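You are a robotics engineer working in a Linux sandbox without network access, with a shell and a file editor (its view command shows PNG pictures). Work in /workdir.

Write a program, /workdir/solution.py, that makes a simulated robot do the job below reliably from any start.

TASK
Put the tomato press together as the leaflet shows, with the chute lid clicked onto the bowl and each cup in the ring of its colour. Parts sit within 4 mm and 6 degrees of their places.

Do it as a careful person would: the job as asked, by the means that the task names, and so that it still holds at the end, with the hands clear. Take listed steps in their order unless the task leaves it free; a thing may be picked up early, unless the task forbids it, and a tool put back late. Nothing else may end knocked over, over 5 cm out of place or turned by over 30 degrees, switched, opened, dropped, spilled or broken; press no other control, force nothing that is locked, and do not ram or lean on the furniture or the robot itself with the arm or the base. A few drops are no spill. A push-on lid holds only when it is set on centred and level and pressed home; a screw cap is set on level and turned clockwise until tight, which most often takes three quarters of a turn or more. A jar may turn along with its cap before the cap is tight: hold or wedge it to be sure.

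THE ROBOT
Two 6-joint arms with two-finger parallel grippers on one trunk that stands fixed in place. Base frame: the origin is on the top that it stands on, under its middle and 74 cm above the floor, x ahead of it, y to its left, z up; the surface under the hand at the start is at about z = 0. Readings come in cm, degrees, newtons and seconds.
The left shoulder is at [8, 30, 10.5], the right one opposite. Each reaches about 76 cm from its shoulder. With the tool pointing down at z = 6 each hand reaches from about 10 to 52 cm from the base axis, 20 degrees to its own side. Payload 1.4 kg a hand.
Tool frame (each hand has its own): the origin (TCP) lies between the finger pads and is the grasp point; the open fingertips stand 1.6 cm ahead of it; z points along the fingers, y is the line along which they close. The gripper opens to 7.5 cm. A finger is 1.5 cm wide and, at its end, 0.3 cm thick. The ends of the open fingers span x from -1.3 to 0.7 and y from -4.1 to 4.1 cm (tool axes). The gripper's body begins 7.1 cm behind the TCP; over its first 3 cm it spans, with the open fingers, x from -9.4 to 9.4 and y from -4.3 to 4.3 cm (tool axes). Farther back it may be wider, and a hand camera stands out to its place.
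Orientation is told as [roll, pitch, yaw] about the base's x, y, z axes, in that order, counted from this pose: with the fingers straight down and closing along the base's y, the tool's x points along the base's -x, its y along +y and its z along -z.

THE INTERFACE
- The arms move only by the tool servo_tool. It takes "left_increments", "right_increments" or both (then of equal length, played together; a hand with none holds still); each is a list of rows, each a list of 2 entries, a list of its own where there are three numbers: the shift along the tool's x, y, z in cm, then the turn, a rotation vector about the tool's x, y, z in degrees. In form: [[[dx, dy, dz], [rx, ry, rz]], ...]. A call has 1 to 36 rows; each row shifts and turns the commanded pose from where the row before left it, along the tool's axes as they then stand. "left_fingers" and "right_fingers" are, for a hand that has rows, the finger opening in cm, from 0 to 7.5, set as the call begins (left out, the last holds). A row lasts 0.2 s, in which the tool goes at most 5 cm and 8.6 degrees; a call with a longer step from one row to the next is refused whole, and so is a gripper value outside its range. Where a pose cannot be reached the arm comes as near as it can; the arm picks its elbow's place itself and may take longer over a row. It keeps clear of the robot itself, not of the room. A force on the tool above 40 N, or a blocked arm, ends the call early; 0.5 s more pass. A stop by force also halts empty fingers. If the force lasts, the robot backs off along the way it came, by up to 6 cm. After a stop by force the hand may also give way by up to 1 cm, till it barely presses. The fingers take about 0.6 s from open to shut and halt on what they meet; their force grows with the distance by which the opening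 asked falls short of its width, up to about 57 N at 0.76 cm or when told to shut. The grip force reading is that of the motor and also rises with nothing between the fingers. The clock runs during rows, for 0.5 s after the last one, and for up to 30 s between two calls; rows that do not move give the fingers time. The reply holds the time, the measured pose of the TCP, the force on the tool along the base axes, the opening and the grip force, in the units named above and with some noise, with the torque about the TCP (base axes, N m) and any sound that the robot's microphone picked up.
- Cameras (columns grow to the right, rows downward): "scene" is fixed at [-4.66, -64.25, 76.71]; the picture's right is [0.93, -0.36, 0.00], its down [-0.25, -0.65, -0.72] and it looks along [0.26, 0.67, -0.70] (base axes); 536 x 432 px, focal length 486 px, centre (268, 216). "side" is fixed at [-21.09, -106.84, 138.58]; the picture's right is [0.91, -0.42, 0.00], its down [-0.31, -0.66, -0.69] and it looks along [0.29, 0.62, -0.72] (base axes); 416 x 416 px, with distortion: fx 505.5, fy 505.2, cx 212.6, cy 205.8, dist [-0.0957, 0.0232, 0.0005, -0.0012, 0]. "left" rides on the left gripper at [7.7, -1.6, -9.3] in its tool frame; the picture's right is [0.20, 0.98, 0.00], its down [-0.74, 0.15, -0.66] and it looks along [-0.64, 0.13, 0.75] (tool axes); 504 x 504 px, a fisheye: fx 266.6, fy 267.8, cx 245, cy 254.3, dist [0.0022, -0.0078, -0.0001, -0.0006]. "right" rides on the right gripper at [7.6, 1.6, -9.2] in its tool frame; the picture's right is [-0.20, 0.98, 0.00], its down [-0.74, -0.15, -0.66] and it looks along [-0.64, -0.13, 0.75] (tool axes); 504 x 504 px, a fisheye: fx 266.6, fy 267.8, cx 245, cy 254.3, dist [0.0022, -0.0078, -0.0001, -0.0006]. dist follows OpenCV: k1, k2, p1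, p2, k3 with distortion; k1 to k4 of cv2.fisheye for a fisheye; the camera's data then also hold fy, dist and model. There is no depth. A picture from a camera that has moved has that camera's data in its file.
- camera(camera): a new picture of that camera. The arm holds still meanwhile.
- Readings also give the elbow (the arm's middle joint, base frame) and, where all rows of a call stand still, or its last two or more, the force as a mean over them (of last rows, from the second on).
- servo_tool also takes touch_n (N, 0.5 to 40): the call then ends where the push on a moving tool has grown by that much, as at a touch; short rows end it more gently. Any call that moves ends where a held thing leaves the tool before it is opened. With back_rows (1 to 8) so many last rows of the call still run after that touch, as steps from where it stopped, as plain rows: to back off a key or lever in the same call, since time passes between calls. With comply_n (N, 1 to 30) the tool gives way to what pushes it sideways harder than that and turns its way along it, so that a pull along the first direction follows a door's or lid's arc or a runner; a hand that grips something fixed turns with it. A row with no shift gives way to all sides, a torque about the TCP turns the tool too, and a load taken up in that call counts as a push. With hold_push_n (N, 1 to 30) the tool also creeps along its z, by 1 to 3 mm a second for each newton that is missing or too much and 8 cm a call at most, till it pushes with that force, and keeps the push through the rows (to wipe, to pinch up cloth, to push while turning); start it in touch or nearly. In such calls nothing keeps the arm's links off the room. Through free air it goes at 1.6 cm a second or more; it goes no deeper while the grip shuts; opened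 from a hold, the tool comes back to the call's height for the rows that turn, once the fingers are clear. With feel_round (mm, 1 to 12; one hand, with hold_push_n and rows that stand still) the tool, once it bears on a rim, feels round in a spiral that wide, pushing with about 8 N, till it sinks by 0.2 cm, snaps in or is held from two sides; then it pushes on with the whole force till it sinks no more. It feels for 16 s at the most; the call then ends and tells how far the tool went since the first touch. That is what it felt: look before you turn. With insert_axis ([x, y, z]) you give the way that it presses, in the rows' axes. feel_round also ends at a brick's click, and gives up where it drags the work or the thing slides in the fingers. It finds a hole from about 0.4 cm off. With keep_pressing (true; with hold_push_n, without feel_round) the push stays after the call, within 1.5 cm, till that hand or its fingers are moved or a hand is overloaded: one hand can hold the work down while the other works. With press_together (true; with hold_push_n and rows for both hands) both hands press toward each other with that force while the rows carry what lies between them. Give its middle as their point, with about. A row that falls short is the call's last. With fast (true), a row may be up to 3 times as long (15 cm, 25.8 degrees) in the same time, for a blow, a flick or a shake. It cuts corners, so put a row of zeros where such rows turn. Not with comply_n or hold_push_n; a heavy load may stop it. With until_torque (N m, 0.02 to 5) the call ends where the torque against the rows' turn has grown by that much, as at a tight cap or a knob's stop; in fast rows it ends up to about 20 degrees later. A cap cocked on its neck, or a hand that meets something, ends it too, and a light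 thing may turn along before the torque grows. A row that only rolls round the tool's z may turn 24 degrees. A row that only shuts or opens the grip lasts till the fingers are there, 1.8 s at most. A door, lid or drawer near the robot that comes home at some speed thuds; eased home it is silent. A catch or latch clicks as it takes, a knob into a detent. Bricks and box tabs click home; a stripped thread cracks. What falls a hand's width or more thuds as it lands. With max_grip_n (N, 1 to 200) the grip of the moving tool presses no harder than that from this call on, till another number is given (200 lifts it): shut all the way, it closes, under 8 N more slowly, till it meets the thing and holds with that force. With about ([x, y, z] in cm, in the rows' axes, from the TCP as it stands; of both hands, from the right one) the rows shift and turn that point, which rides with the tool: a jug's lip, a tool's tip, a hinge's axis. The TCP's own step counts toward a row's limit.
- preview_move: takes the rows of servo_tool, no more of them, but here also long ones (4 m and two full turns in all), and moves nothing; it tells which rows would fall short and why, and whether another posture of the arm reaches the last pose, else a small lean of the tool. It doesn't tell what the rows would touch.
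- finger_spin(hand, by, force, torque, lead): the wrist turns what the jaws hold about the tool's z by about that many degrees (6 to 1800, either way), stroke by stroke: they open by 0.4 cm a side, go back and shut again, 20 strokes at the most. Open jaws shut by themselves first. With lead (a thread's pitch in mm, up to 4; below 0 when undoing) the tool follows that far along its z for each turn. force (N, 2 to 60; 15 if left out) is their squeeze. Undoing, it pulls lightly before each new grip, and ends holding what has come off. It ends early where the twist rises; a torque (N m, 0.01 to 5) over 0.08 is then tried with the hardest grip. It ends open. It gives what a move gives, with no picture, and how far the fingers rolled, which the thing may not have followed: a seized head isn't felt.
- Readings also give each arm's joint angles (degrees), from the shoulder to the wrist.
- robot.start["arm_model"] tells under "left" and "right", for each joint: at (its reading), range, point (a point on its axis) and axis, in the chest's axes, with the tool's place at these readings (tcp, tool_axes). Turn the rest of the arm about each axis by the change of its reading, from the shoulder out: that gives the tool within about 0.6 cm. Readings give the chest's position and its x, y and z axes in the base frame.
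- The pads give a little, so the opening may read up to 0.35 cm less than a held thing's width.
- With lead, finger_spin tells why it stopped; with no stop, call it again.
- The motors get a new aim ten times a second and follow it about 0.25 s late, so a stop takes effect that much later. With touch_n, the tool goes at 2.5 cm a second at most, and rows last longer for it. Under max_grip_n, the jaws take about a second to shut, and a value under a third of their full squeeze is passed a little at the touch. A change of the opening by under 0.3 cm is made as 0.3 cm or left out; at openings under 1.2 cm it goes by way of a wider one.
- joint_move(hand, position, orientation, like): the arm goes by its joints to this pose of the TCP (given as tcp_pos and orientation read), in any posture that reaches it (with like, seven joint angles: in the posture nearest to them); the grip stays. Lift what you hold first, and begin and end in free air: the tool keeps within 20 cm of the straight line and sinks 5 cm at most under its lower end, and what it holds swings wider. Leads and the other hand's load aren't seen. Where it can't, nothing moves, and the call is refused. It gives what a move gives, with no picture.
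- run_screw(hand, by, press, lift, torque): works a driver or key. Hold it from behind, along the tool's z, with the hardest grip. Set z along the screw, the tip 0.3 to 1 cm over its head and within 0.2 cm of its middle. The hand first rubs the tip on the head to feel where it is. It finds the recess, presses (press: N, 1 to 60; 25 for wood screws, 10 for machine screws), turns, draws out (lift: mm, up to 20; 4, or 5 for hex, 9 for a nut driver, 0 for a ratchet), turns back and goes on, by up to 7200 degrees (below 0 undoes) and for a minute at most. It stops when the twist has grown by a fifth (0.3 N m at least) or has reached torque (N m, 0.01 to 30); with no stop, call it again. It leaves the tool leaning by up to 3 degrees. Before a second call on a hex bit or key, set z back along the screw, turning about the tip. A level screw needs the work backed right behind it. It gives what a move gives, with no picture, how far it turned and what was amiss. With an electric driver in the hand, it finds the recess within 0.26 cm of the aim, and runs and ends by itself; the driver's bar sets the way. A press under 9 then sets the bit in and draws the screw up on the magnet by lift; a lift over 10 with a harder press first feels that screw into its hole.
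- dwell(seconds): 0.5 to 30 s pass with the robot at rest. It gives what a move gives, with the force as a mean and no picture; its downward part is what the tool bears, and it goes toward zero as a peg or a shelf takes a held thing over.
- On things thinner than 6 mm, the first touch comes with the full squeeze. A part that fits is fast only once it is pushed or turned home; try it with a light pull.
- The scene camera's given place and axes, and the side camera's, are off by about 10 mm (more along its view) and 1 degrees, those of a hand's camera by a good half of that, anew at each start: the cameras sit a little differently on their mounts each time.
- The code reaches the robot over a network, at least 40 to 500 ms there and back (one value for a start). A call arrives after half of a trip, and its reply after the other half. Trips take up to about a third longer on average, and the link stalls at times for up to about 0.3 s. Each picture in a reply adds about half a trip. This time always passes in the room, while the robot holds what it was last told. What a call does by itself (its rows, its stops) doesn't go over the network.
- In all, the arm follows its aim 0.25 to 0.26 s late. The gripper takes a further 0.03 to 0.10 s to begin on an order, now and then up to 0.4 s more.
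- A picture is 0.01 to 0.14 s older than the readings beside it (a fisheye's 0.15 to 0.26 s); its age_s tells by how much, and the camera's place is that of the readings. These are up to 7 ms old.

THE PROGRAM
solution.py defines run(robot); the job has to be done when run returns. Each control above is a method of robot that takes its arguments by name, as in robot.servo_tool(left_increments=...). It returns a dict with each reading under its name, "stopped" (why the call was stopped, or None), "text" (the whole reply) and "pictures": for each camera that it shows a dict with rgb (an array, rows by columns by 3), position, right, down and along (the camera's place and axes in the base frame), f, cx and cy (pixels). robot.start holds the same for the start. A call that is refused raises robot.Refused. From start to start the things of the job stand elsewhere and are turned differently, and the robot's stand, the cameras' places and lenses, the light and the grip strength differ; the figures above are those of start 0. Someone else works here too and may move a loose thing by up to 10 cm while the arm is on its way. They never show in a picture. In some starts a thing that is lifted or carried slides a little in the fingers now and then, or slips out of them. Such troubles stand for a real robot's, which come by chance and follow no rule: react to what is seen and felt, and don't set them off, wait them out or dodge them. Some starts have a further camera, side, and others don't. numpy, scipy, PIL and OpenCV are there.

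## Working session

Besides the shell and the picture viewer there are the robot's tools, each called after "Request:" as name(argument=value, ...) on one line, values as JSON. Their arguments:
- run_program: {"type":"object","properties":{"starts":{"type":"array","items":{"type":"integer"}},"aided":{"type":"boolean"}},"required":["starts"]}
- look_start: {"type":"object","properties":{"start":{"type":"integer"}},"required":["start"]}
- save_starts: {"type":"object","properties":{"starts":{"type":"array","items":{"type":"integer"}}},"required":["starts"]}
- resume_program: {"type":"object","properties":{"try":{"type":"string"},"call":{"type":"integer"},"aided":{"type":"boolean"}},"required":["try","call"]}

Start 0 reads:
t: 0.0
left_tcp_pos: [39.83, 29.43, 11.46]
left_orientation: [-0.7, 0.6, 0.4]
left_force: [0.6, -0.7, -0.4]
left_ft_torque: [-0.02, -0.04, 0.02]
left_gripper_width: 7.5
left_grasp_force: 0.0
left_joint angles: [0.5, 25.3, 0.0, 76.1, 79.2, 89.3, 0.9]
left_elbow: [19.31, 29.9, 34.41]
right_tcp_pos: [39.75, -29.45, 12.22]
right_orientation: [0.7, 1.3, -0.3]
right_force: [0.1, -0.5, -0.4]
right_ft_torque: [0.0, -0.01, 0.05]
right_gripper_width: 7.5
right_grasp_force: 0.1
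right_joint angles: [0.5, 25.9, 0.0, 73.6, 81.8, 89.3, 0.8]
right_elbow: [19.49, -29.89, 34.3]
chest position: [-0.0, 0.02, 10.5]
chest axes: [[1.0, 0.0, 0.0], [0.0, 1.0, 0.0], [0.0, 0.0, 1.0]]
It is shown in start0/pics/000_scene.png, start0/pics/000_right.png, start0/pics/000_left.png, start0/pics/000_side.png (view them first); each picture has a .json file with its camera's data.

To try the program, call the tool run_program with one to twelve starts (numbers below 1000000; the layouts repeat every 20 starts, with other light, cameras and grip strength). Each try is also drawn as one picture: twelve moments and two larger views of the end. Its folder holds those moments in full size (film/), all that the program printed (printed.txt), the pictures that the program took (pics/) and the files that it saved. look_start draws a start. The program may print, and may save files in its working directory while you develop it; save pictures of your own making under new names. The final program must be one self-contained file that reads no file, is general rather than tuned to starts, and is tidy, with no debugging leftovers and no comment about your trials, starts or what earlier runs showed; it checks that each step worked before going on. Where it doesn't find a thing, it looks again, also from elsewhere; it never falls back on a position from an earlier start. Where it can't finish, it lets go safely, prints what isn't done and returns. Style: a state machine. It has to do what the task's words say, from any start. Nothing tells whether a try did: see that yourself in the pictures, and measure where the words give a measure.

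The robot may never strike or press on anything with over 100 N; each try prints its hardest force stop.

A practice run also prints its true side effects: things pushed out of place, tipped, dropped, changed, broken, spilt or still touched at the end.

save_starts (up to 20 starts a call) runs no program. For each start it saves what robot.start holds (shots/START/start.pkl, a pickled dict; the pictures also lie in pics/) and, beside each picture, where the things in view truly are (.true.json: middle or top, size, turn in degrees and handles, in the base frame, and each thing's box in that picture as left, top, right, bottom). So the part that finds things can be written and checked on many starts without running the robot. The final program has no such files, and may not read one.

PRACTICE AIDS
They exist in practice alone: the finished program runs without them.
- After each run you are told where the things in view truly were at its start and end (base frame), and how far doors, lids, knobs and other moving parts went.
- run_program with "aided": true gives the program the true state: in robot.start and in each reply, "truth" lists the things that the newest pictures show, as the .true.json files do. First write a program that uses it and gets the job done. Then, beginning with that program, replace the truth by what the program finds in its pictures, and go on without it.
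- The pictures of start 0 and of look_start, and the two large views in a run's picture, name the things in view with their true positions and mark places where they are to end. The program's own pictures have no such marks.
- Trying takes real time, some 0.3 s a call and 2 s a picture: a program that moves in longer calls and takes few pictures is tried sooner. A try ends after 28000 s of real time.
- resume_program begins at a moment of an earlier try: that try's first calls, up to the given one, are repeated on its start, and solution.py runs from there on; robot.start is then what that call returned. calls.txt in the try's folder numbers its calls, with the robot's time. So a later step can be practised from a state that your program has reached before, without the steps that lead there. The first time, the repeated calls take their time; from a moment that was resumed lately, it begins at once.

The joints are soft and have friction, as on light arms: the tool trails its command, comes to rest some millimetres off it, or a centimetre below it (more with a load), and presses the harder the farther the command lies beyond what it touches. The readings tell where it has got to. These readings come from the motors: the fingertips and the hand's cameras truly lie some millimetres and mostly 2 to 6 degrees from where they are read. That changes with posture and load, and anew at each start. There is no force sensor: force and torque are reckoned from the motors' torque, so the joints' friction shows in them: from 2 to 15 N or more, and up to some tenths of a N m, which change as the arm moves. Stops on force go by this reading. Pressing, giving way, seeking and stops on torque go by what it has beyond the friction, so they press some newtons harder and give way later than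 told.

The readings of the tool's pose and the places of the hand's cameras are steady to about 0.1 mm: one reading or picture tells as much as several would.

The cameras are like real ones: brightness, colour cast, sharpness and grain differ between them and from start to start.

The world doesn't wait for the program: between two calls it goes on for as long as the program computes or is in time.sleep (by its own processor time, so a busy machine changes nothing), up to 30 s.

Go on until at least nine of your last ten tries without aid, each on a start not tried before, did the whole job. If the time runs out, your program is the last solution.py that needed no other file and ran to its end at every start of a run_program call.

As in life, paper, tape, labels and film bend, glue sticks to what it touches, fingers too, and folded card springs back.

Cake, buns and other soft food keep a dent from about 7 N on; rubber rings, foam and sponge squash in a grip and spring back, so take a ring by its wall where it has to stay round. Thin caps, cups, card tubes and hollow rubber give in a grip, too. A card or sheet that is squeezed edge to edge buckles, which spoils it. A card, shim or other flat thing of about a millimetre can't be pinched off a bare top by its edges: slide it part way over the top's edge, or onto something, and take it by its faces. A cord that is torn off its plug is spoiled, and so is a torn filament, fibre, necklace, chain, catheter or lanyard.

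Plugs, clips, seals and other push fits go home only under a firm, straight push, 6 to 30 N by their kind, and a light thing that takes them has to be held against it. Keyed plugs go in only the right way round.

```bash
cd /workdir; ls -laR . | head -50; cat start0/pics/*.json; nproc; free -g; python3 -V; python3 -c "import numpy, scipy, cv2, PIL; print(numpy.__version__, scipy.__version__, cv2.__version__, PIL.__version__)"
```

```text
.:
total 16
drwxr-xr-x  4 agent agent 4096 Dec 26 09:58 .
drwxr-xr-x 22 root  root  4096 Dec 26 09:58 ..
drwxr-xr-x  2 agent agent 4096 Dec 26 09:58 pics
drwxr-xr-x  3 agent agent 4096 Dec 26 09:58 start0

./pics:
total 8
drwxr-xr-x 2 agent agent 4096 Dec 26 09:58 .
drwxr-xr-x 4 agent agent 4096 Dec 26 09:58 ..

./start0:
total 12
drwxr-xr-x 3 agent agent 4096 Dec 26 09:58 .
drwxr-xr-x 4 agent agent 4096 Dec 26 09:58 ..
drwxr-xr-x 2 agent agent 4096 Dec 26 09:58 pics

./start0/pics:
total 1232
drwxr-xr-x 2 agent agent   4096 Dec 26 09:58 .
drwxr-xr-x 3 agent agent   4096 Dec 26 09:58 ..
-rw-r--r-- 1 agent agent    273 Jan  1  1970 000_left.json
-rw-r--r-- 1 agent agent 301998 Jan  1  1970 000_left.png
-rw-r--r-- 1 agent agent    275 Jan  1  1970 000_right.json
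-rw-r--r-- 1 agent agent 311692 Jan  1  1970 000_right.png
-rw-r--r-- 1 agent agent    196 Jan  1  1970 000_scene.json
-rw-r--r-- 1 agent agent 337315 Jan  1  1970 000_scene.png
-rw-r--r-- 1 agent agent    276 Jan  1  1970 000_side.json
-rw-r--r-- 1 agent agent 275770 Jan  1  1970 000_side.png
{"position": [32.26, 27.92, 20.81], "right": [-0.2093, 0.9778, -0.0095], "down": [0.7445, 0.1656, 0.6469], "along": [0.634, 0.1282, -0.7626], "f": 266.6, "cx": 245.0, "cy": 254.3, "fy": 267.8, "dist": [0.0022, -0.0078, -0.0001, -0.0006], "model": "fisheye", "age_s": 0.199}{"position": [32.39, -27.99, 21.56], "right": [0.2083, 0.9781, 0.0061], "down": [0.7521, -0.1643, 0.6383], "along": [0.6253, -0.1284, -0.7698], "f": 266.6, "cx": 245.0, "cy": 254.3, "fy": 267.8, "dist": [0.0022, -0.0078, -0.0001, -0.0006], "model": "fisheye", "age_s": 0.206}{"position": [-4.66, -64.25, 76.71], "right": [0.9343, -0.3565, 0.0], "down": [-0.2491, -0.6527, -0.7155], "along": [0.2551, 0.6685, -0.6986], "f": 486.3, "cx": 268.0, "cy": 216.0, "age_s": 0.055}{"position": [-21.09, -106.84, 138.58], "right": [0.9054, -0.4246, 0.0], "down": [-0.3077, -0.656, -0.6892], "along": [0.2927, 0.624, -0.7246], "f": 505.5, "cx": 212.6, "cy": 205.8, "fy": 505.2, "dist": [-0.0957, 0.0232, 0.0005, -0.0012, 0], "model": "radial", "age_s": 0.021}2
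               total        used        free      shared  buff/cache   available
Mem:               3           0           3           0           0           3
Swap:              0           0           0
Python 3.13.15
2.3.5 1.16.1 4.12.0 12.3.0
```

View /workdir/start0/pics/000_scene.png

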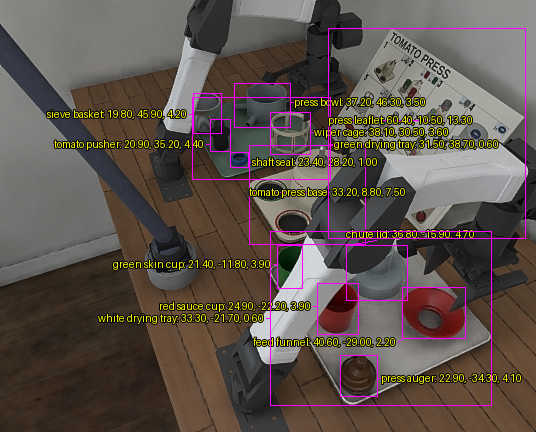

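View /workdir/start0/pics/000_right.png

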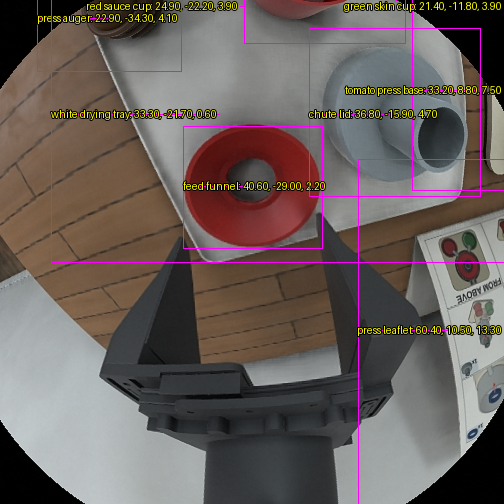

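View /workdir/start0/pics/000_left.png

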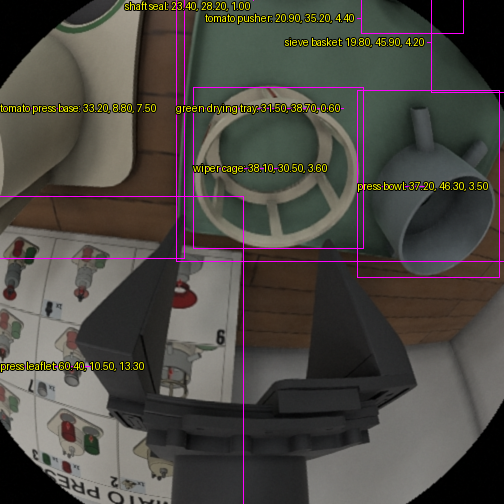

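View /workdir/start0/pics/000_side.png

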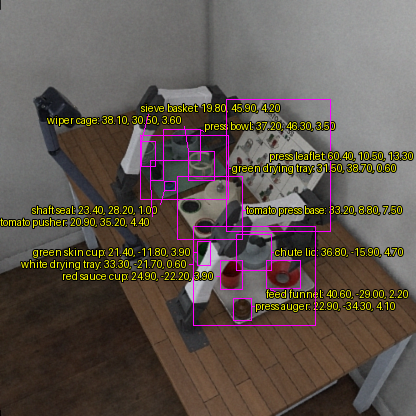

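Request:
save_starts(starts=[0,1,2,3,4,5,6,7,8,9,10,11,12,13,14,15,16,17,18,19])

```text
shots/0: start.pkl, pics/000_scene.true.json, pics/000_right.true.json, pics/000_left.true.json, pics/000_side.true.json
shots/1: start.pkl, pics/000_scene.true.json, pics/000_right.true.json, pics/000_left.true.json, pics/000_side.true.json
shots/2: start.pkl, pics/000_scene.true.json, pics/000_right.true.json, pics/000_left.true.json, pics/000_side.true.json
shots/3: start.pkl, pics/000_scene.true.json, pics/000_right.true.json, pics/000_left.true.json, pics/000_side.true.json
shots/4: start.pkl, pics/000_scene.true.json, pics/000_right.true.json, pics/000_left.true.json, pics/000_side.true.json
shots/5: start.pkl, pics/000_scene.true.json, pics/000_right.true.json, pics/000_left.true.json, pics/000_side.true.json
shots/6: start.pkl, pics/000_scene.true.json, pics/000_right.true.json, pics/000_left.true.json, pics/000_side.true.json
shots/7: start.pkl, pics/000_scene.true.json, pics/000_right.true.json, pics/000_left.true.json, pics/000_side.true.json
shots/8: start.pkl, pics/000_scene.true.json, pics/000_right.true.json, pics/000_left.true.json, pics/000_side.true.json
shots/9: start.pkl, pics/000_scene.true.json, pics/000_right.true.json, pics/000_left.true.json, pics/000_side.true.json
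shots/10: start.pkl, pics/000_scene.true.json, pics/000_right.true.json, pics/000_left.true.json, pics/000_side.true.json
shots/11: start.pkl, pics/000_scene.true.json, pics/000_right.true.json, pics/000_left.true.json, pics/000_side.true.json
shots/12: start.pkl, pics/000_scene.true.json, pics/000_right.true.json, pics/000_left.true.json, pics/000_side.true.json
shots/13: start.pkl, pics/000_scene.true.json, pics/000_right.true.json, pics/000_left.true.json, pics/000_side.true.json
shots/14: start.pkl, pics/000_scene.true.json, pics/000_right.true.json, pics/000_left.true.json, pics/000_side.true.json
shots/15: start.pkl, pics/000_scene.true.json, pics/000_right.true.json, pics/000_left.true.json, pics/000_side.true.json
shots/16: start.pkl, pics/000_scene.true.json, pics/000_right.true.json, pics/000_left.true.json, pics/000_side.true.json
shots/17: start.pkl, pics/000_scene.true.json, pics/000_right.true.json, pics/000_left.true.json, pics/000_side.true.json
shots/18: start.pkl, pics/000_scene.true.json, pics/000_right.true.json, pics/000_left.true.json, pics/000_side.true.json
shots/19: start.pkl, pics/000_scene.true.json, pics/000_right.true.json, pics/000_left.true.json, pics/000_side.true.json
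```

```bash
cd /workdir; ls -R shots/0 shots/1; cat shots/0/pics/000_scene.true.json; echo; python3 -c "
import pickle
s=pickle.load(open('shots/0/start.pkl','rb'))
for k,v in s.items():
    if k=='pictures':
        for c,p in v.items(): print(c,{a:(b if a!='rgb' else b.shape) for a,b in p.items()})
    else: print(k,repr(v))
"
```

```text
shots/0:
pics
start.pkl

shots/0/pics:
000_left.json
000_left.png
000_left.true.json
000_right.json
000_right.png
000_right.true.json
000_scene.json
000_scene.png
000_scene.true.json
000_side.json
000_side.png
000_side.true.json

shots/1:
pics
start.pkl

shots/1/pics:
000_left.json
000_left.png
000_left.true.json
000_right.json
000_right.png
000_right.true.json
000_scene.json
000_scene.png
000_scene.true.json
000_side.json
000_side.png
000_side.true.json
{"time_s": 0.0, "things": [{"name": "tomato press base", "centre": [33.2, 8.8, 7.5], "size": [21.0, 22.0, 15.0], "yaw": -86.0, "tilt": 0, "foot_top_z": [0.0, 15.0], "box": [249, 145, 365, 244]}, {"name": "green skin cup", "centre": [21.4, -11.8, 3.9], "size": [6.9, 6.7, 7.0], "yaw": 87.0, "tilt": 0, "foot_top_z": [0.4, 7.4], "box": [277, 245, 302, 288]}, {"name": "red sauce cup", "centre": [24.9, -22.2, 3.9], "size": [6.9, 6.7, 7.0], "yaw": -86.0, "tilt": 0, "foot_top_z": [0.4, 7.4], "box": [317, 283, 358, 334]}, {"name": "press bowl", "centre": [37.2, 46.3, 3.5], "size": [11.0, 15.3, 6.2], "yaw": -86.0, "tilt": 0, "foot_top_z": [0.4, 6.6], "box": [234, 83, 290, 127]}, {"name": "shaft seal", "centre": [23.4, 28.2, 1.0], "size": [4.4, 4.4, 1.2], "yaw": -86.0, "tilt": 0, "foot_top_z": [0.4, 1.6], "box": [230, 152, 248, 167]}, {"name": "wiper cage", "centre": [38.1, 30.5, 3.6], "size": [10.1, 10.1, 6.4], "yaw": 17.0, "tilt": 0, "foot_top_z": [0.4, 6.8], "box": [270, 112, 310, 154]}, {"name":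 "sieve basket", "centre": [19.8, 45.9, 4.2], "size": [8.9, 8.9, 7.6], "yaw": -115.0, "tilt": 0, "foot_top_z": [0.4, 8.0], "box": [193, 93, 221, 133]}, {"name": "press auger", "centre": [22.9, -34.3, 4.1], "size": [5.8, 5.8, 7.4], "yaw": -12.0, "tilt": 0, "foot_top_z": [0.4, 7.8], "box": [340, 355, 377, 396]}, {"name": "feed funnel", "centre": [40.6, -29.0, 2.2], "size": [10.8, 10.8, 3.6], "yaw": -86.0, "tilt": 0, "foot_top_z": [0.4, 4.0], "box": [402, 287, 465, 338]}, {"name": "tomato pusher", "centre": [20.9, 35.2, 4.4], "size": [5.1, 5.1, 7.9], "yaw": 107.0, "tilt": 0, "foot_top_z": [0.4, 8.3], "box": [210, 119, 230, 151]}, {"name": "chute lid", "centre": [36.8, -15.9, 4.7], "size": [11.8, 11.8, 8.5], "yaw": 91.0, "tilt": 0, "foot_top_z": [0.4, 8.9], "box": [346, 245, 407, 300]}, {"name": "white drying tray", "centre": [33.3, -21.7, 0.6], "size": [31.0, 30.0, 1.2], "yaw": -86.0, "tilt": 0, "foot_top_z": [0.0, 1.2], "box": [270, 231, 491, 405]}, {"name": "green drying tray", "centre": [31.5, 38.7, 0.6], "size": [31.0, 30.0, 1.2], "yaw": -86.0, "tilt": 0, "foot_top_z": [0.0, 1.2], "box": [192, 97, 330, 179]}, {"name": "press leaflet", "centre": [60.4, 10.5, 13.3], "size": [42.0, 19.3, 26.5], "yaw": -86.0, "tilt": 0, "foot_top_z": [0.0, 26.5], "box": [328, 28, 525, 238]}]}
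stopped None
text 't: 0.0\nleft_tcp_pos: [39.83, 29.43, 11.46]\nleft_orientation: [-0.7, 0.6, 0.4]\nleft_force: [0.6, -0.7, -0.4]\nleft_ft_torque: [-0.02, -0.04, 0.02]\nleft_gripper_width: 7.5\nleft_grasp_force: 0.0\nleft_joint angles: [0.5, 25.3, 0.0, 76.1, 79.2, 89.3, 0.9]\nleft_elbow: [19.31, 29.9, 34.41]\nright_tcp_pos: [39.75, -29.45, 12.22]\nright_orientation: [0.7, 1.3, -0.3]\nright_force: [0.1, -0.5, -0.4]\nright_ft_torque: [0.0, -0.01, 0.05]\nright_gripper_width: 7.5\nright_grasp_force: 0.1\nright_joint angles: [0.5, 25.9, 0.0, 73.6, 81.8, 89.3, 0.8]\nright_elbow: [19.49, -29.89, 34.3]\nchest position: [-0.0, 0.02, 10.5]\nchest axes: [[1.0, 0.0, 0.0], [0.0, 1.0, 0.0], [0.0, 0.0, 1.0]]'
t 0.0
left_tcp_pos [39.83, 29.43, 11.46]
left_orientation [-0.7, 0.6, 0.4]
left_force [0.6, -0.7, -0.4]
left_ft_torque [-0.02, -0.04, 0.02]
left_gripper_width 7.5
left_grasp_force 0.0
left_joint angles [0.5, 25.3, 0.0, 76.1, 79.2, 89.3, 0.9]
left_elbow [19.31, 29.9, 34.41]
right_tcp_pos [39.75, -29.45, 12.22]
right_orientation [0.7, 1.3, -0.3]
right_force [0.1, -0.5, -0.4]
right_ft_torque [0.0, -0.01, 0.05]
right_gripper_width 7.5
right_grasp_force 0.1
right_joint angles [0.5, 25.9, 0.0, 73.6, 81.8, 89.3, 0.8]
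right_elbow [19.49, -29.89, 34.3]
chest position [-0.0, 0.02, 10.5]
chest axes [[1.0, 0.0, 0.0], [0.0, 1.0, 0.0], [0.0, 0.0, 1.0]]
scene {'position': array([ -4.66, -64.25,  76.71]), 'right': array([ 0.9343, -0.3565,  0.    ]), 'down': array([-0.2491, -0.6527, -0.7155]), 'along': array([ 0.2551,  0.6685, -0.6986]), 'f': 486.3, 'cx': 268.0, 'cy': 216.0, 'age_s': 0.055, 'rgb': (432, 536, 3)}
right {'position': array([ 32.39, -27.99,  21.56]), 'right': array([0.2083, 0.9781, 0.0061]), 'down': array([ 0.7521, -0.1643,  0.6383]), 'along': array([ 0.6253, -0.1284, -0.7698]), 'f': 266.6, 'cx': 245.0, 'cy': 254.3, 'fy': 267.8, 'dist': array([ 0.0022, -0.0078, -0.0001, -0.0006]), 'model': 'fisheye', 'age_s': 0.206, 'rgb': (504, 504, 3)}
left {'position': array([32.26, 27.92, 20.81]), 'right': array([-0.2093,  0.9778, -0.0095]), 'down': array([0.7445, 0.1656, 0.6469]), 'along': array([ 0.634 ,  0.1282, -0.7626]), 'f': 266.6, 'cx': 245.0, 'cy': 254.3, 'fy': 267.8, 'dist': array([ 0.0022, -0.0078, -0.0001, -0.0006]), 'model': 'fisheye', 'age_s': 0.199, 'rgb': (504, 504, 3)}
side {'position': array([ -21.09, -106.84,  138.58]), 'right': array([ 0.9054, -0.4246,  0.    ]), 'down': array([-0.3077, -0.656 , -0.6892]), 'along': array([ 0.2927,  0.624 , -0.7246]), 'f': 505.5, 'cx': 212.6, 'cy': 205.8, 'fy': 505.2, 'dist': array([-0.0957,  0.0232,  0.0005, -0.0012,  0.    ]), 'model': 'radial', 'age_s': 0.021, 'rgb': (416, 416, 3)}
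arm_model {'left': {'at': [0.52, 25.25, 0.0, 76.12, 79.2, 89.34, 0.88], 'range': [[-148.0, 173.0], [-88.0, 118.0], [0.0, 0.0], [2.0, 175.0], [-88.0, 88.0], [2.0, 178.0], [-118.0, 118.0]], 'point': [[6.0, 30.0, -4.09], [8.0, 29.98, 0.0], [8.0, 29.98, 0.0], [19.26, 29.88, 23.88], [44.46, 29.65, 24.93], [48.34, 29.61, 17.49], [44.35, 29.61, 14.0]], 'axis': [[0.0, 0.0, -1.0], [0.0091, 1.0, 0.0], [0.0, 0.0, 0.0], [0.0091, 1.0, 0.0], [0.0091, 1.0, 0.0], [0.9999, -0.0091, -0.0101], [0.0102, 0.0115, 0.9999]], 'slides': [False, False, False, False, False, False, False], 'tcp': [39.82, 29.43, 0.95], 'tool_axes': [[-0.9999, -0.0063, 0.0102], [-0.0064, 0.9999, -0.0114], [-0.0102, -0.0115, -0.9999]]}, 'right': {'at': [0.49, 25.88, 0.0, 73.58, 81.78, 89.32, 0.79], 'range': [[-148.0, 173.0], [-88.0, 118.0], [0.0, 0.0], [2.0, 175.0], [-88.0, 88.0], [2.0, 178.0], [-118.0, 118.0]], 'point': [[6.0, -30.0, -4.09], [8.0, -29.98, 0.0], [8.0, -29.98, 0.0], [19.52, -29.88, 23.76], [44.68, -29.67, 25.64], [48.46, -29.64, 18.16], [44.44, -29.63, 14.72]], 'axis': [[0.0, 0.0, 1.0], [-0.0085, 1.0, 0.0], [0.0, 0.0, 0.0], [-0.0085, 1.0, 0.0], [-0.0085, 1.0, 0.0], [-0.9997, -0.0085, 0.0218], [-0.0219, 0.0117, -0.9997]], 'slides': [False, False, False, False, False, False, False], 'tcp': [39.75, -29.46, 1.72], 'tool_axes': [[-0.9997, 0.0052, 0.0219], [0.0055, 0.9999, 0.0116], [-0.0219, 0.0117, -0.9997]]}}
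```

```bash
cd /workdir; mkdir -p dev out; cat > dev/tr.py <<'E'
import json,glob,pickle
def truth(s):
    d={}
    for f in glob.glob(f'/workdir/shots/{s}/pics/*.true.json'):
        for t in json.load(open(f))['things']: d[t['name']]=t
    return d
def start(s): return pickle.load(open(f'/workdir/shots/{s}/start.pkl','rb'))
if __name__=='__main__':
    for s in range(20):
        d=truth(s); st=start(s)
        print('==',s,list(st['pictures']),st['left_tcp_pos'],st['right_tcp_pos'],st['pictures']['scene']['position'],st['pictures']['scene']['rgb'].shape,st['pictures']['left']['rgb'].shape,st['pictures']['left']['f'], st['chest position'])
        for k in sorted(d):
            t=d[k]; print('  ',k,t['centre'],t['size'],t['yaw'],t['tilt'],t['foot_top_z'],{a:b for a,b in t.items() if a not in('name','centre','size','yaw','tilt','foot_top_z','box')})
E
python3 dev/tr.py | head -170
```

```text
== 0 ['scene', 'right', 'left', 'side'] [39.83, 29.43, 11.46] [39.75, -29.45, 12.22] [ -4.66 -64.25  76.71] (432, 536, 3) (504, 504, 3) 266.6 [-0.0, 0.02, 10.5]
   chute lid [36.8, -15.9, 4.7] [11.8, 11.8, 8.5] 91.0 0 [0.4, 8.9] {}
   feed funnel [40.6, -29.0, 2.2] [10.8, 10.8, 3.6] -86.0 0 [0.4, 4.0] {}
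   green drying tray [31.5, 38.7, 0.6] [31.0, 30.0, 1.2] -86.0 0 [0.0, 1.2] {}
   green skin cup [21.4, -11.8, 3.9] [6.9, 6.7, 7.0] 87.0 0 [0.4, 7.4] {}
   press auger [22.9, -34.3, 4.1] [5.8, 5.8, 7.4] -12.0 0 [0.4, 7.8] {}
   press bowl [37.2, 46.3, 3.5] [11.0, 15.3, 6.2] -86.0 0 [0.4, 6.6] {}
   press leaflet [60.4, 10.5, 13.3] [42.0, 19.3, 26.5] -86.0 0 [0.0, 26.5] {}
   red sauce cup [24.9, -22.2, 3.9] [6.9, 6.7, 7.0] -86.0 0 [0.4, 7.4] {}
   shaft seal [23.4, 28.2, 1.0] [4.4, 4.4, 1.2] -86.0 0 [0.4, 1.6] {}
   sieve basket [19.8, 45.9, 4.2] [8.9, 8.9, 7.6] -115.0 0 [0.4, 8.0] {}
   tomato press base [33.2, 8.8, 7.5] [21.0, 22.0, 15.0] -86.0 0 [0.0, 15.0] {}
   tomato pusher [20.9, 35.2, 4.4] [5.1, 5.1, 7.9] 107.0 0 [0.4, 8.3] {}
   white drying tray [33.3, -21.7, 0.6] [31.0, 30.0, 1.2] -86.0 0 [0.0, 1.2] {}
   wiper cage [38.1, 30.5, 3.6] [10.1, 10.1, 6.4] 17.0 0 [0.4, 6.8] {}
== 1 ['scene', 'right', 'left', 'side'] [39.82, 29.39, 11.43] [39.84, -29.45, 12.21] [ 21.42 -82.12 116.96] (432, 536, 3) (504, 504, 3) 266.6 [0.0, -0.01, 10.49]
   chute lid [42.6, -15.8, 4.7] [11.8, 11.8, 8.5] -86.0 0 [0.4, 8.9] {}
   feed funnel [47.3, -34.6, 2.2] [10.8, 10.8, 3.6] -105.0 0 [0.4, 4.0] {}
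   green drying tray [29.8, 38.8, 0.6] [31.0, 30.0, 1.2] -83.0 0 [0.0, 1.2] {}
   green skin cup [29.0, -13.0, 3.9] [6.9, 6.7, 7.0] -136.0 0 [0.4, 7.4] {}
   press auger [18.1, -31.3, 3.7] [5.8, 5.8, 7.4] 160.0 0 [0.0, 7.4] {}
   press bowl [35.0, 46.7, 3.5] [11.0, 15.3, 6.2] -83.0 0 [0.4, 6.6] {}
   press leaflet [60.1, 9.8, 13.3] [42.0, 19.3, 26.5] -90.0 0 [0.0, 26.5] {}
   red sauce cup [27.8, -24.3, 3.9] [6.9, 6.7, 7.0] -86.0 0 [0.4, 7.4] {}
   shaft seal [25.7, 26.6, 1.0] [4.4, 4.4, 1.2] -17.0 0 [0.4, 1.6] {}
   sieve basket [20.0, 46.5, 4.2] [8.9, 8.9, 7.6] -83.0 0 [0.4, 8.0] {}
   tomato press base [33.2, 8.8, 7.5] [21.0, 22.0, 15.0] -86.0 0 [0.0, 15.0] {}
   tomato pusher [21.2, 36.2, 4.4] [5.1, 5.1, 7.9] -83.0 0 [0.4, 8.3] {}
   white drying tray [36.4, -23.7, 0.6] [31.0, 30.0, 1.2] -86.0 0 [0.0, 1.2] {}
   wiper cage [36.2, 29.5, 3.6] [10.1, 10.1, 6.4] -164.0 0 [0.4, 6.8] {}
== 2 ['scene', 'right', 'left', 'side'] [39.77, 29.35, 12.76] [39.74, -29.57, 12.68] [-13.28 -69.75 126.03] (432, 536, 3) (504, 504, 3) 266.6 [0.01, 0.0, 10.5]
   chute lid [40.6, -25.0, 4.7] [11.8, 11.8, 8.5] -92.0 0 [0.4, 8.9] {}
   feed funnel [42.5, -44.1, 2.2] [10.8, 10.8, 3.6] 13.0 0 [0.4, 4.0] {}
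   green drying tray [31.9, 28.3, 0.6] [31.0, 30.0, 1.2] -86.0 0 [0.0, 1.2] {}
   green skin cup [27.8, -20.4, 3.9] [6.9, 6.7, 7.0] 24.0 0 [0.4, 7.4] {}
   press auger [27.6, -42.5, 4.1] [5.8, 5.8, 7.4] 72.0 0 [0.4, 7.8] {}
   press bowl [37.6, 35.9, 3.5] [11.0, 15.3, 6.2] -86.0 0 [0.4, 6.6] {}
   press leaflet [60.1, -0.1, 13.3] [42.0, 19.3, 26.5] -90.0 0 [0.0, 26.5] {}
   red sauce cup [25.0, -31.8, 3.9] [6.9, 6.7, 7.0] -92.0 0 [0.4, 7.4] {}
   shaft seal [28.7, 18.8, 1.0] [4.4, 4.4, 1.2] 92.0 0 [0.4, 1.6] {}
   sieve basket [21.1, 39.3, 4.2] [8.9, 8.9, 7.6] -156.0 0 [0.4, 8.0] {}
   tomato press base [33.2, -1.2, 7.5] [21.0, 22.0, 15.0] -86.0 0 [0.0, 15.0] {}
   tomato pusher [19.9, 18.9, 4.4] [5.1, 5.1, 7.9] -151.0 0 [0.4, 8.3] {}
   white drying tray [33.5, -32.1, 0.6] [31.0, 30.0, 1.2] -92.0 0 [0.0, 1.2] {}
   wiper cage [39.4, 20.4, 3.6] [10.1, 10.1, 6.4] -86.0 0 [0.4, 6.8] {}
== 3 ['scene', 'right', 'left', 'side'] [39.71, 29.38, 11.87] [39.74, -29.46, 12.58] [-2.62 65.01 97.31] (432, 536, 3) (504, 504, 3) 266.6 [-0.01, -0.01, 10.5]
   chute lid [42.6, -6.0, 4.7] [11.8, 11.8, 8.5] -84.0 0 [0.4, 8.9] {}
   feed funnel [44.9, -24.0, 2.2] [10.8, 10.8, 3.6] 172.0 0 [0.4, 4.0] {}
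   green drying tray [32.3, 48.1, 0.6] [31.0, 30.0, 1.2] -88.0 0 [0.0, 1.2] {}
   green skin cup [27.1, -4.9, 3.9] [6.9, 6.7, 7.0] -84.0 0 [0.4, 7.4] {}
   press auger [11.2, -17.2, 3.7] [5.8, 5.8, 7.4] 180.0 0 [0.0, 7.4] {}
   press bowl [38.2, 55.5, 3.5] [11.0, 15.3, 6.2] -88.0 0 [0.4, 6.6] {}
   press leaflet [59.8, 22.6, 13.3] [42.0, 19.3, 26.5] -90.0 0 [0.0, 26.5] {}
   red sauce cup [27.9, -18.0, 3.9] [6.9, 6.7, 7.0] 29.0 0 [0.4, 7.4] {}
   shaft seal [20.3, 35.6, 1.0] [4.4, 4.4, 1.2] -45.0 0 [0.4, 1.6] {}
   sieve basket [23.2, 56.6, 4.2] [8.9, 8.9, 7.6] -88.0 0 [0.4, 8.0] {}
   tomato press base [33.2, 18.8, 7.5] [21.0, 22.0, 15.0] -86.0 0 [0.0, 15.0] {}
   tomato pusher [23.5, 46.3, 4.4] [5.1, 5.1, 7.9] -88.0 0 [0.4, 8.3] {}
   white drying tray [36.5, -14.0, 0.6] [31.0, 30.0, 1.2] -84.0 0 [0.0, 1.2] {}
   wiper cage [36.0, 40.2, 3.6] [10.1, 10.1, 6.4] -84.0 0 [0.4, 6.8] {}
== 4 ['scene', 'right', 'left', 'side'] [39.74, 29.4, 11.48] [39.74, -29.46, 12.21] [  39.13 -121.36  133.55] (432, 536, 3) (504, 504, 3) 266.6 [0.0, -0.0, 10.51]
   chute lid [41.7, -16.9, 4.7] [11.8, 11.8, 8.5] -86.0 0 [0.4, 8.9] {}
   feed funnel [45.4, -33.3, 2.2] [10.8, 10.8, 3.6] 41.0 0 [0.4, 4.0] {}
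   green drying tray [31.9, 38.2, 0.6] [31.0, 30.0, 1.2] -86.0 0 [0.0, 1.2] {}
   green skin cup [23.5, -14.1, 3.9] [6.9, 6.7, 7.0] 12.0 0 [0.4, 7.4] {}
   press auger [30.7, -34.9, 4.1] [5.8, 5.8, 7.4] -86.0 0 [0.4, 7.8] {}
   press bowl [37.6, 45.8, 3.5] [11.0, 15.3, 6.2] -86.0 0 [0.4, 6.6] {}
   press leaflet [60.4, 10.5, 13.3] [42.0, 19.3, 26.5] -86.0 0 [0.0, 26.5] {}
   red sauce cup [26.9, -25.3, 3.9] [6.9, 6.7, 7.0] -86.0 0 [0.4, 7.4] {}
   shaft seal [30.1, 35.5, 1.0] [4.4, 4.4, 1.2] 173.0 0 [0.4, 1.6] {}
   sieve basket [20.4, 46.6, 4.2] [8.9, 8.9, 7.6] 71.0 0 [0.4, 8.0] {}
   tomato press base [32.6, 9.0, 7.5] [21.0, 22.0, 15.0] -88.0 0 [0.0, 15.0] {}
   tomato pusher [20.2, 26.4, 4.4] [5.1, 5.1, 7.9] 22.0 0 [0.4, 8.3] {}
   white drying tray [35.4, -24.7, 0.6] [31.0, 30.0, 1.2] -86.0 0 [0.0, 1.2] {}
   wiper cage [39.4, 30.3, 3.6] [10.1, 10.1, 6.4] -86.0 0 [0.4, 6.8] {}
== 5 ['scene', 'right', 'left', 'side'] [39.8, 29.46, 10.79] [39.78, -29.46, 12.21] [-12.91  73.83  80.48] (432, 536, 3) (504, 504, 3) 266.6 [-0.0, 0.0, 10.5]
   chute lid [41.4, -9.6, 4.7] [11.8, 11.8, 8.5] -84.0 0 [0.4, 8.9] {}
   feed funnel [47.4, -27.6, 2.2] [10.8, 10.8, 3.6] -85.0 0 [0.4, 4.0] {}
   green drying tray [31.9, 43.3, 0.6] [31.0, 30.0, 1.2] -86.0 0 [0.0, 1.2] {}
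   green skin cup [24.0, -11.4, 3.9] [6.9, 6.7, 7.0] 67.0 0 [0.4, 7.4] {}
   press auger [16.4, -24.1, 3.7] [5.8, 5.8, 7.4] 120.0 0 [0.0, 7.4] {}
   press bowl [37.6, 50.9, 3.5] [11.0, 15.3, 6.2] -86.0 0 [0.4, 6.6] {}
   press leaflet [60.5, 16.1, 13.3] [42.0, 19.3, 26.5] -91.0 0 [0.0, 26.5] {}
   red sauce cup [31.8, -29.9, 3.9] [6.9, 6.7, 7.0] -170.0 0 [0.4, 7.4] {}
   shaft seal [22.1, 34.8, 1.0] [4.4, 4.4, 1.2] -175.0 0 [0.4, 1.6] {}
   sieve basket [22.6, 51.5, 4.2] [8.9, 8.9, 7.6] -86.0 0 [0.4, 8.0] {}
   tomato press base [32.3, 14.0, 7.5] [21.0, 22.0, 15.0] -86.0 0 [0.0, 15.0] {}
   tomato pusher [23.2, 41.2, 4.4] [5.1, 5.1, 7.9] -86.0 0 [0.4, 8.3] {}
   white drying tray [35.3, -17.6, 0.6] [31.0, 30.0, 1.2] -84.0 0 [0.0, 1.2] {}
   wiper cage [39.4, 35.4, 3.6] [10.1, 10.1, 6.4] -86.0 0 [0.4, 6.8] {}
== 6 ['scene', 'right', 'left', 'side'] [22.66, 61.42, 11.15] [39.83, -29.48, 12.24] [-15.42  66.48  90.73] (432, 536, 3) (504, 504, 3) 266.6 [-0.01, 0.01, 10.5]
   chute lid [41.9, -2.8, 4.7] [11.8, 11.8, 8.5] -86.0 0 [0.4, 8.9] {}
   feed funnel [41.9, -22.4, 2.2] [10.8, 10.8, 3.6] -157.0 0 [0.4, 4.0] {}
   green drying tray [31.9, 48.3, 0.6] [31.0, 30.0, 1.2] -86.0 0 [0.0, 1.2] {}
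   green skin cup [26.5, -1.2, 3.9] [6.9, 6.7, 7.0] -86.0 0 [0.4, 7.4] {}
   press auger [6.9, -10.8, 3.7] [5.8, 5.8, 7.4] 139.0 0 [0.0, 7.4] {}
   press bowl [37.6, 55.9, 3.5] [11.0, 15.3, 6.2] -86.0 0 [0.4, 6.6] {}
   red sauce cup [27.7, -19.9, 3.9] [6.9, 6.7, 7.0] -116.0 0 [0.4, 7.4] {}
   shaft seal [29.8, 43.4, 1.0] [4.4, 4.4, 1.2] -175.0 0 [0.4, 1.6] {}
   sieve basket [22.6, 56.5, 4.2] [8.9, 8.9, 7.6] -86.0 0 [0.4, 8.0] {}
   tomato press base [32.5, 18.6, 7.5] [21.0, 22.0, 15.0] -88.0 0 [0.0, 15.0] {}
   tomato pusher [23.2, 46.2, 4.4] [5.1, 5.1, 7.9] -86.0 0 [0.4, 8.3] {}
   white drying tray [35.6, -10.6, 0.6] [31.0, 30.0, 1.2] -86.0 0 [0.0, 1.2] {}
   wiper cage [39.4, 40.4, 3.6] [10.1, 10.1, 6.4] -86.0 0 [0.4, 6.8] {}
== 7 ['scene', 'right', 'left', 'side'] [39.79, 29.4, 11.38] [39.8, -29.48, 12.18] [10.97 62.15 95.95] (432, 536, 3) (504, 504, 3) 266.6 [-0.01, -0.0, 10.5]
   chute lid [40.4, -13.6, 4.7] [11.8, 11.8, 8.5] -85.0 0 [0.4, 8.9] {}
   feed funnel [41.7, -28.7, 2.2] [10.8, 10.8, 3.6] -85.0 0 [0.4, 4.0] {}
   green drying tray [31.9, 38.3, 0.6] [31.0, 30.0, 1.2] -86.0 0 [0.0, 1.2] {}
   green skin cup [25.9, -10.5, 3.9] [6.9, 6.7, 7.0] 139.0 0 [0.4, 7.4] {}
   press auger [23.3, -31.8, 4.1] [5.8, 5.8, 7.4] -171.0 0 [0.4, 7.8] {}
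   press bowl [37.6, 45.9, 3.5] [11.0, 15.3, 6.2] -86.0 0 [0.4, 6.6] {}
   press leaflet [60.4, 10.5, 13.3] [42.0, 19.3, 26.5] -86.0 0 [0.0, 26.5] {}
   red sauce cup [25.7, -22.3, 3.9] [6.9, 6.7, 7.0] -85.0 0 [0.4, 7.4] {}
   shaft seal [29.7, 34.4, 1.0] [4.4, 4.4, 1.2] -93.0 0 [0.4, 1.6] {}
   sieve basket [20.3, 49.3, 4.2] [8.9, 8.9, 7.6] -2.0 0 [0.4, 8.0] {}
   tomato press base [33.2, 8.8, 7.5] [21.0, 22.0, 15.0] -86.0 0 [0.0, 15.0] {}
   tomato pusher [21.9, 37.6, 4.4] [5.1, 5.1, 7.9] -37.0 0 [0.4, 8.3] {}
   white drying tray [34.2, -21.6, 0.6] [31.0, 30.0, 1.2] -85.0 0 [0.0, 1.2] {}
   wiper cage [39.4, 30.4, 3.6] [10.1, 10.1, 6.4] -86.0 0 [0.4, 6.8] {}
== 8 ['scene', 'right', 'left', 'side'] [39.69, 29.49, 11.52] [39.83, -29.46, 12.25] [-8.69  2.86 61.98] (432, 536, 3) (504, 504, 3) 266.6 [-0.01, 0.02, 10.49]
   chute lid [39.2, -4.6, 4.7] [11.8, 11.8, 8.5] 149.0 0 [0.4, 8.9] {}
   feed funnel [46.0, -21.7, 2.2] [10.8, 10.8, 3.6] 152.0 0 [0.4, 4.0] {}
   green drying tray [29.4, 49.2, 0.6] [31.0, 30.0, 1.2] -92.0 0 [0.0, 1.2] {}
   green skin cup [25.9, -7.4, 3.9] [6.9, 6.7, 7.0] 85.0 0 [0.4, 7.4] {}
   press auger [10.6, -11.3, 3.7] [5.8, 5.8, 7.4] -142.0 0 [0.0, 7.4] {}
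   press bowl [35.8, 56.2, 3.5] [11.0, 15.3, 6.2] -92.0 0 [0.4, 6.6] {}
   press leaflet [59.8, 26.9, 13.3] [42.0, 19.3, 26.5] -87.0 0 [0.0, 26.5] {}
   red sauce cup [30.6, -19.0, 3.9] [6.9, 6.7, 7.0] 130.0 0 [0.4, 7.4] {}
   shaft seal [19.0, 40.7, 1.0] [4.4, 4.4, 1.2] -38.0 0 [0.4, 1.6] {}
   sieve basket [19.4, 60.5, 4.2] [8.9, 8.9, 7.6] -51.0 0 [0.4, 8.0] {}
   tomato press base [33.2, 18.8, 7.5] [21.0, 22.0, 15.0] -86.0 0 [0.0, 15.0] {}
   tomato pusher [20.6, 47.8, 4.4] [5.1, 5.1, 7.9] -92.0 0 [0.4, 8.3] {}
   white drying tray [35.6, -10.6, 0.6] [31.0, 30.0, 1.2] -86.0 0 [0.0, 1.2] {}
   wiper cage [36.2, 40.6, 3.6] [10.1, 10.1, 6.4] -92.0 0 [0.4, 6.8] {}
== 9 ['scene', 'right', 'left', 'side'] [39.84, 29.33, 11.48] [39.77, -29.4, 12.19] [50.27 57.71 95.02] (432, 536, 3) (504, 504, 3) 266.6 [0.01, -0.02, 10.5]
   chute lid [41.2, -13.2, 4.7] [11.8, 11.8, 8.5] -90.0 0 [0.4, 8.9] {}
   feed funnel [36.2, -30.3, 2.2] [10.8, 10.8, 3.6] 87.0 0 [0.4, 4.0] {}
   green drying tray [30.7, 38.4, 0.6] [31.0, 30.0, 1.2] -85.0 0 [0.0, 1.2] {}
   green skin cup [27.5, -10.7, 3.9] [6.9, 6.7, 7.0] 22.0 0 [0.4, 7.4] {}
   press auger [23.4, -31.9, 4.1] [5.8, 5.8, 7.4] -58.0 0 [0.4, 7.8] {}
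   press bowl [36.2, 46.1, 3.5] [11.0, 15.3, 6.2] -85.0 0 [0.4, 6.6] {}
   press leaflet [60.4, 10.5, 13.3] [42.0, 19.3, 26.5] -86.0 0 [0.0, 26.5] {}
   red sauce cup [25.9, -20.6, 3.9] [6.9, 6.7, 7.0] -90.0 0 [0.4, 7.4] {}
   shaft seal [25.7, 27.3, 1.0] [4.4, 4.4, 1.2] 31.0 0 [0.4, 1.6] {}
   sieve basket [20.9, 48.5, 4.2] [8.9, 8.9, 7.6] -16.0 0 [0.4, 8.0] {}
   tomato press base [33.2, 8.8, 7.5] [21.0, 22.0, 15.0] -86.0 0 [0.0, 15.0] {}
   tomato pusher [22.0, 36.0, 4.4] [5.1, 5.1, 7.9] -85.0 0 [0.4, 8.3] {}
   white drying tray [34.4, -20.6, 0.6] [31.0, 30.0, 1.2] -90.0 0 [0.0, 1.2] {}
   wiper cage [38.4, 30.6, 3.6] [10.1, 10.1, 6.4] -85.0 0 [0.4, 6.8] {}
== 10 ['scene', 'right', 'left', 'side'] [39.78, 29.48, 11.76] [15.97, -54.26, 12.34] [  33.97 -103.66   74.48] (432, 536, 3) (504, 504, 3) 266.6 [-0.02, -0.01, 10.51]
   chute lid [46.9, -47.8, 4.7] [11.8, 11.8, 8.5] -86.0 0 [0.4, 8.9] {}
   feed funnel [52.3, -62.9, 2.2] [10.8, 10.8, 3.6] 31.0 0 [0.4, 4.0] {}
   green drying tray [34.6, 4.0, 0.6] [31.0, 30.0, 1.2] -84.0 0 [0.0, 1.2] {}
   green skin cup [35.7, -43.9, 3.9] [6.9, 6.7, 7.0] 93.0 0 [0.4, 7.4] {}
   press auger [33.9, -59.1, 4.1] [5.8, 5.8, 7.4] 136.0 0 [0.4, 7.8] {}
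   press bowl [40.0, 11.8, 3.5] [11.0, 15.3, 6.2] -84.0 0 [0.4, 6.6] {}
   red sauce cup [13.1, -59.6, 3.5] [6.9, 6.7, 7.0] -35.0 0 [0.0, 7.0] {}
   shaft seal [30.2, -7.7, 1.0] [4.4, 4.4, 1.2] 89.0 0 [0.4, 1.6] {}
   sieve basket [25.0, 11.8, 4.2] [8.9, 8.9, 7.6] -84.0 0 [0.4, 8.0] {}
   tomato press base [38.2, -26.2, 7.5] [21.0, 22.0, 15.0] -86.0 0 [0.0, 15.0] {}
   tomato pusher [23.7, -0.1, 4.4] [5.1, 5.1, 7.9] -40.0 0 [0.4, 8.3] {}
   white drying tray [40.6, -55.6, 0.6] [31.0, 30.0, 1.2] -86.0 0 [0.0, 1.2] {}
   wiper cage [42.1, -5.1, 3.6] [10.1, 10.1, 6.4] 30.0 0 [0.4, 6.8] {}
== 11 ['scene', 'right', 'left', 'side'] [39.74, 29.46, 11.44] [39.87, -29.51, 12.23] [-32.6   63.9  122.48] (432, 536, 3) (504, 504, 3) 266.6 [0.0, -0.01, 10.49]
   chute lid [39.5, -14.7, 4.7] [11.8, 11.8, 8.5] -88.0 0 [0.4, 8.9] {}
   feed funnel [43.5, -33.2, 2.2] [10.8, 10.8, 3.6] -50.0 0 [0.4, 4.0] {}
   green drying tray [31.4, 38.7, 0.6] [31.0, 30.0, 1.2] -88.0 0 [0.0, 1.2] {}
   green skin cup [24.1, -12.7, 3.9] [6.9, 6.7, 7.0] -88.0 0 [0.4, 7.4] {}
   press auger [28.4, -34.7, 4.1] [5.8, 5.8, 7.4] 31.0 0 [0.4, 7.8] {}
   press bowl [37.3, 46.1, 3.5] [11.0, 15.3, 6.2] -88.0 0 [0.4, 6.6] {}
```

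```bash
cd /workdir; cat > dev/mont.py <<'E'
import sys; sys.path.insert(0,'/workdir/dev')
from tr import *
import numpy as np, cv2
for g in range(4):
    ims=[]
    for s in range(g*6,min(20,g*6+6)):
        im=start(s)['pictures']['scene']['rgb'][:,:,::-1].copy()
        im=cv2.resize(im,(600,484))
        cv2.putText(im,str(s),(5,25),0,1,(0,255,255),2)
        ims.append(im)
    while len(ims)<6: ims.append(np.zeros_like(ims[0]))
    cv2.imwrite(f'/workdir/out/scene{g}.png',np.vstack([np.hstack(ims[:3]),np.hstack(ims[3:])]))
E
python3 dev/mont.py
```

```text
(no output)
```

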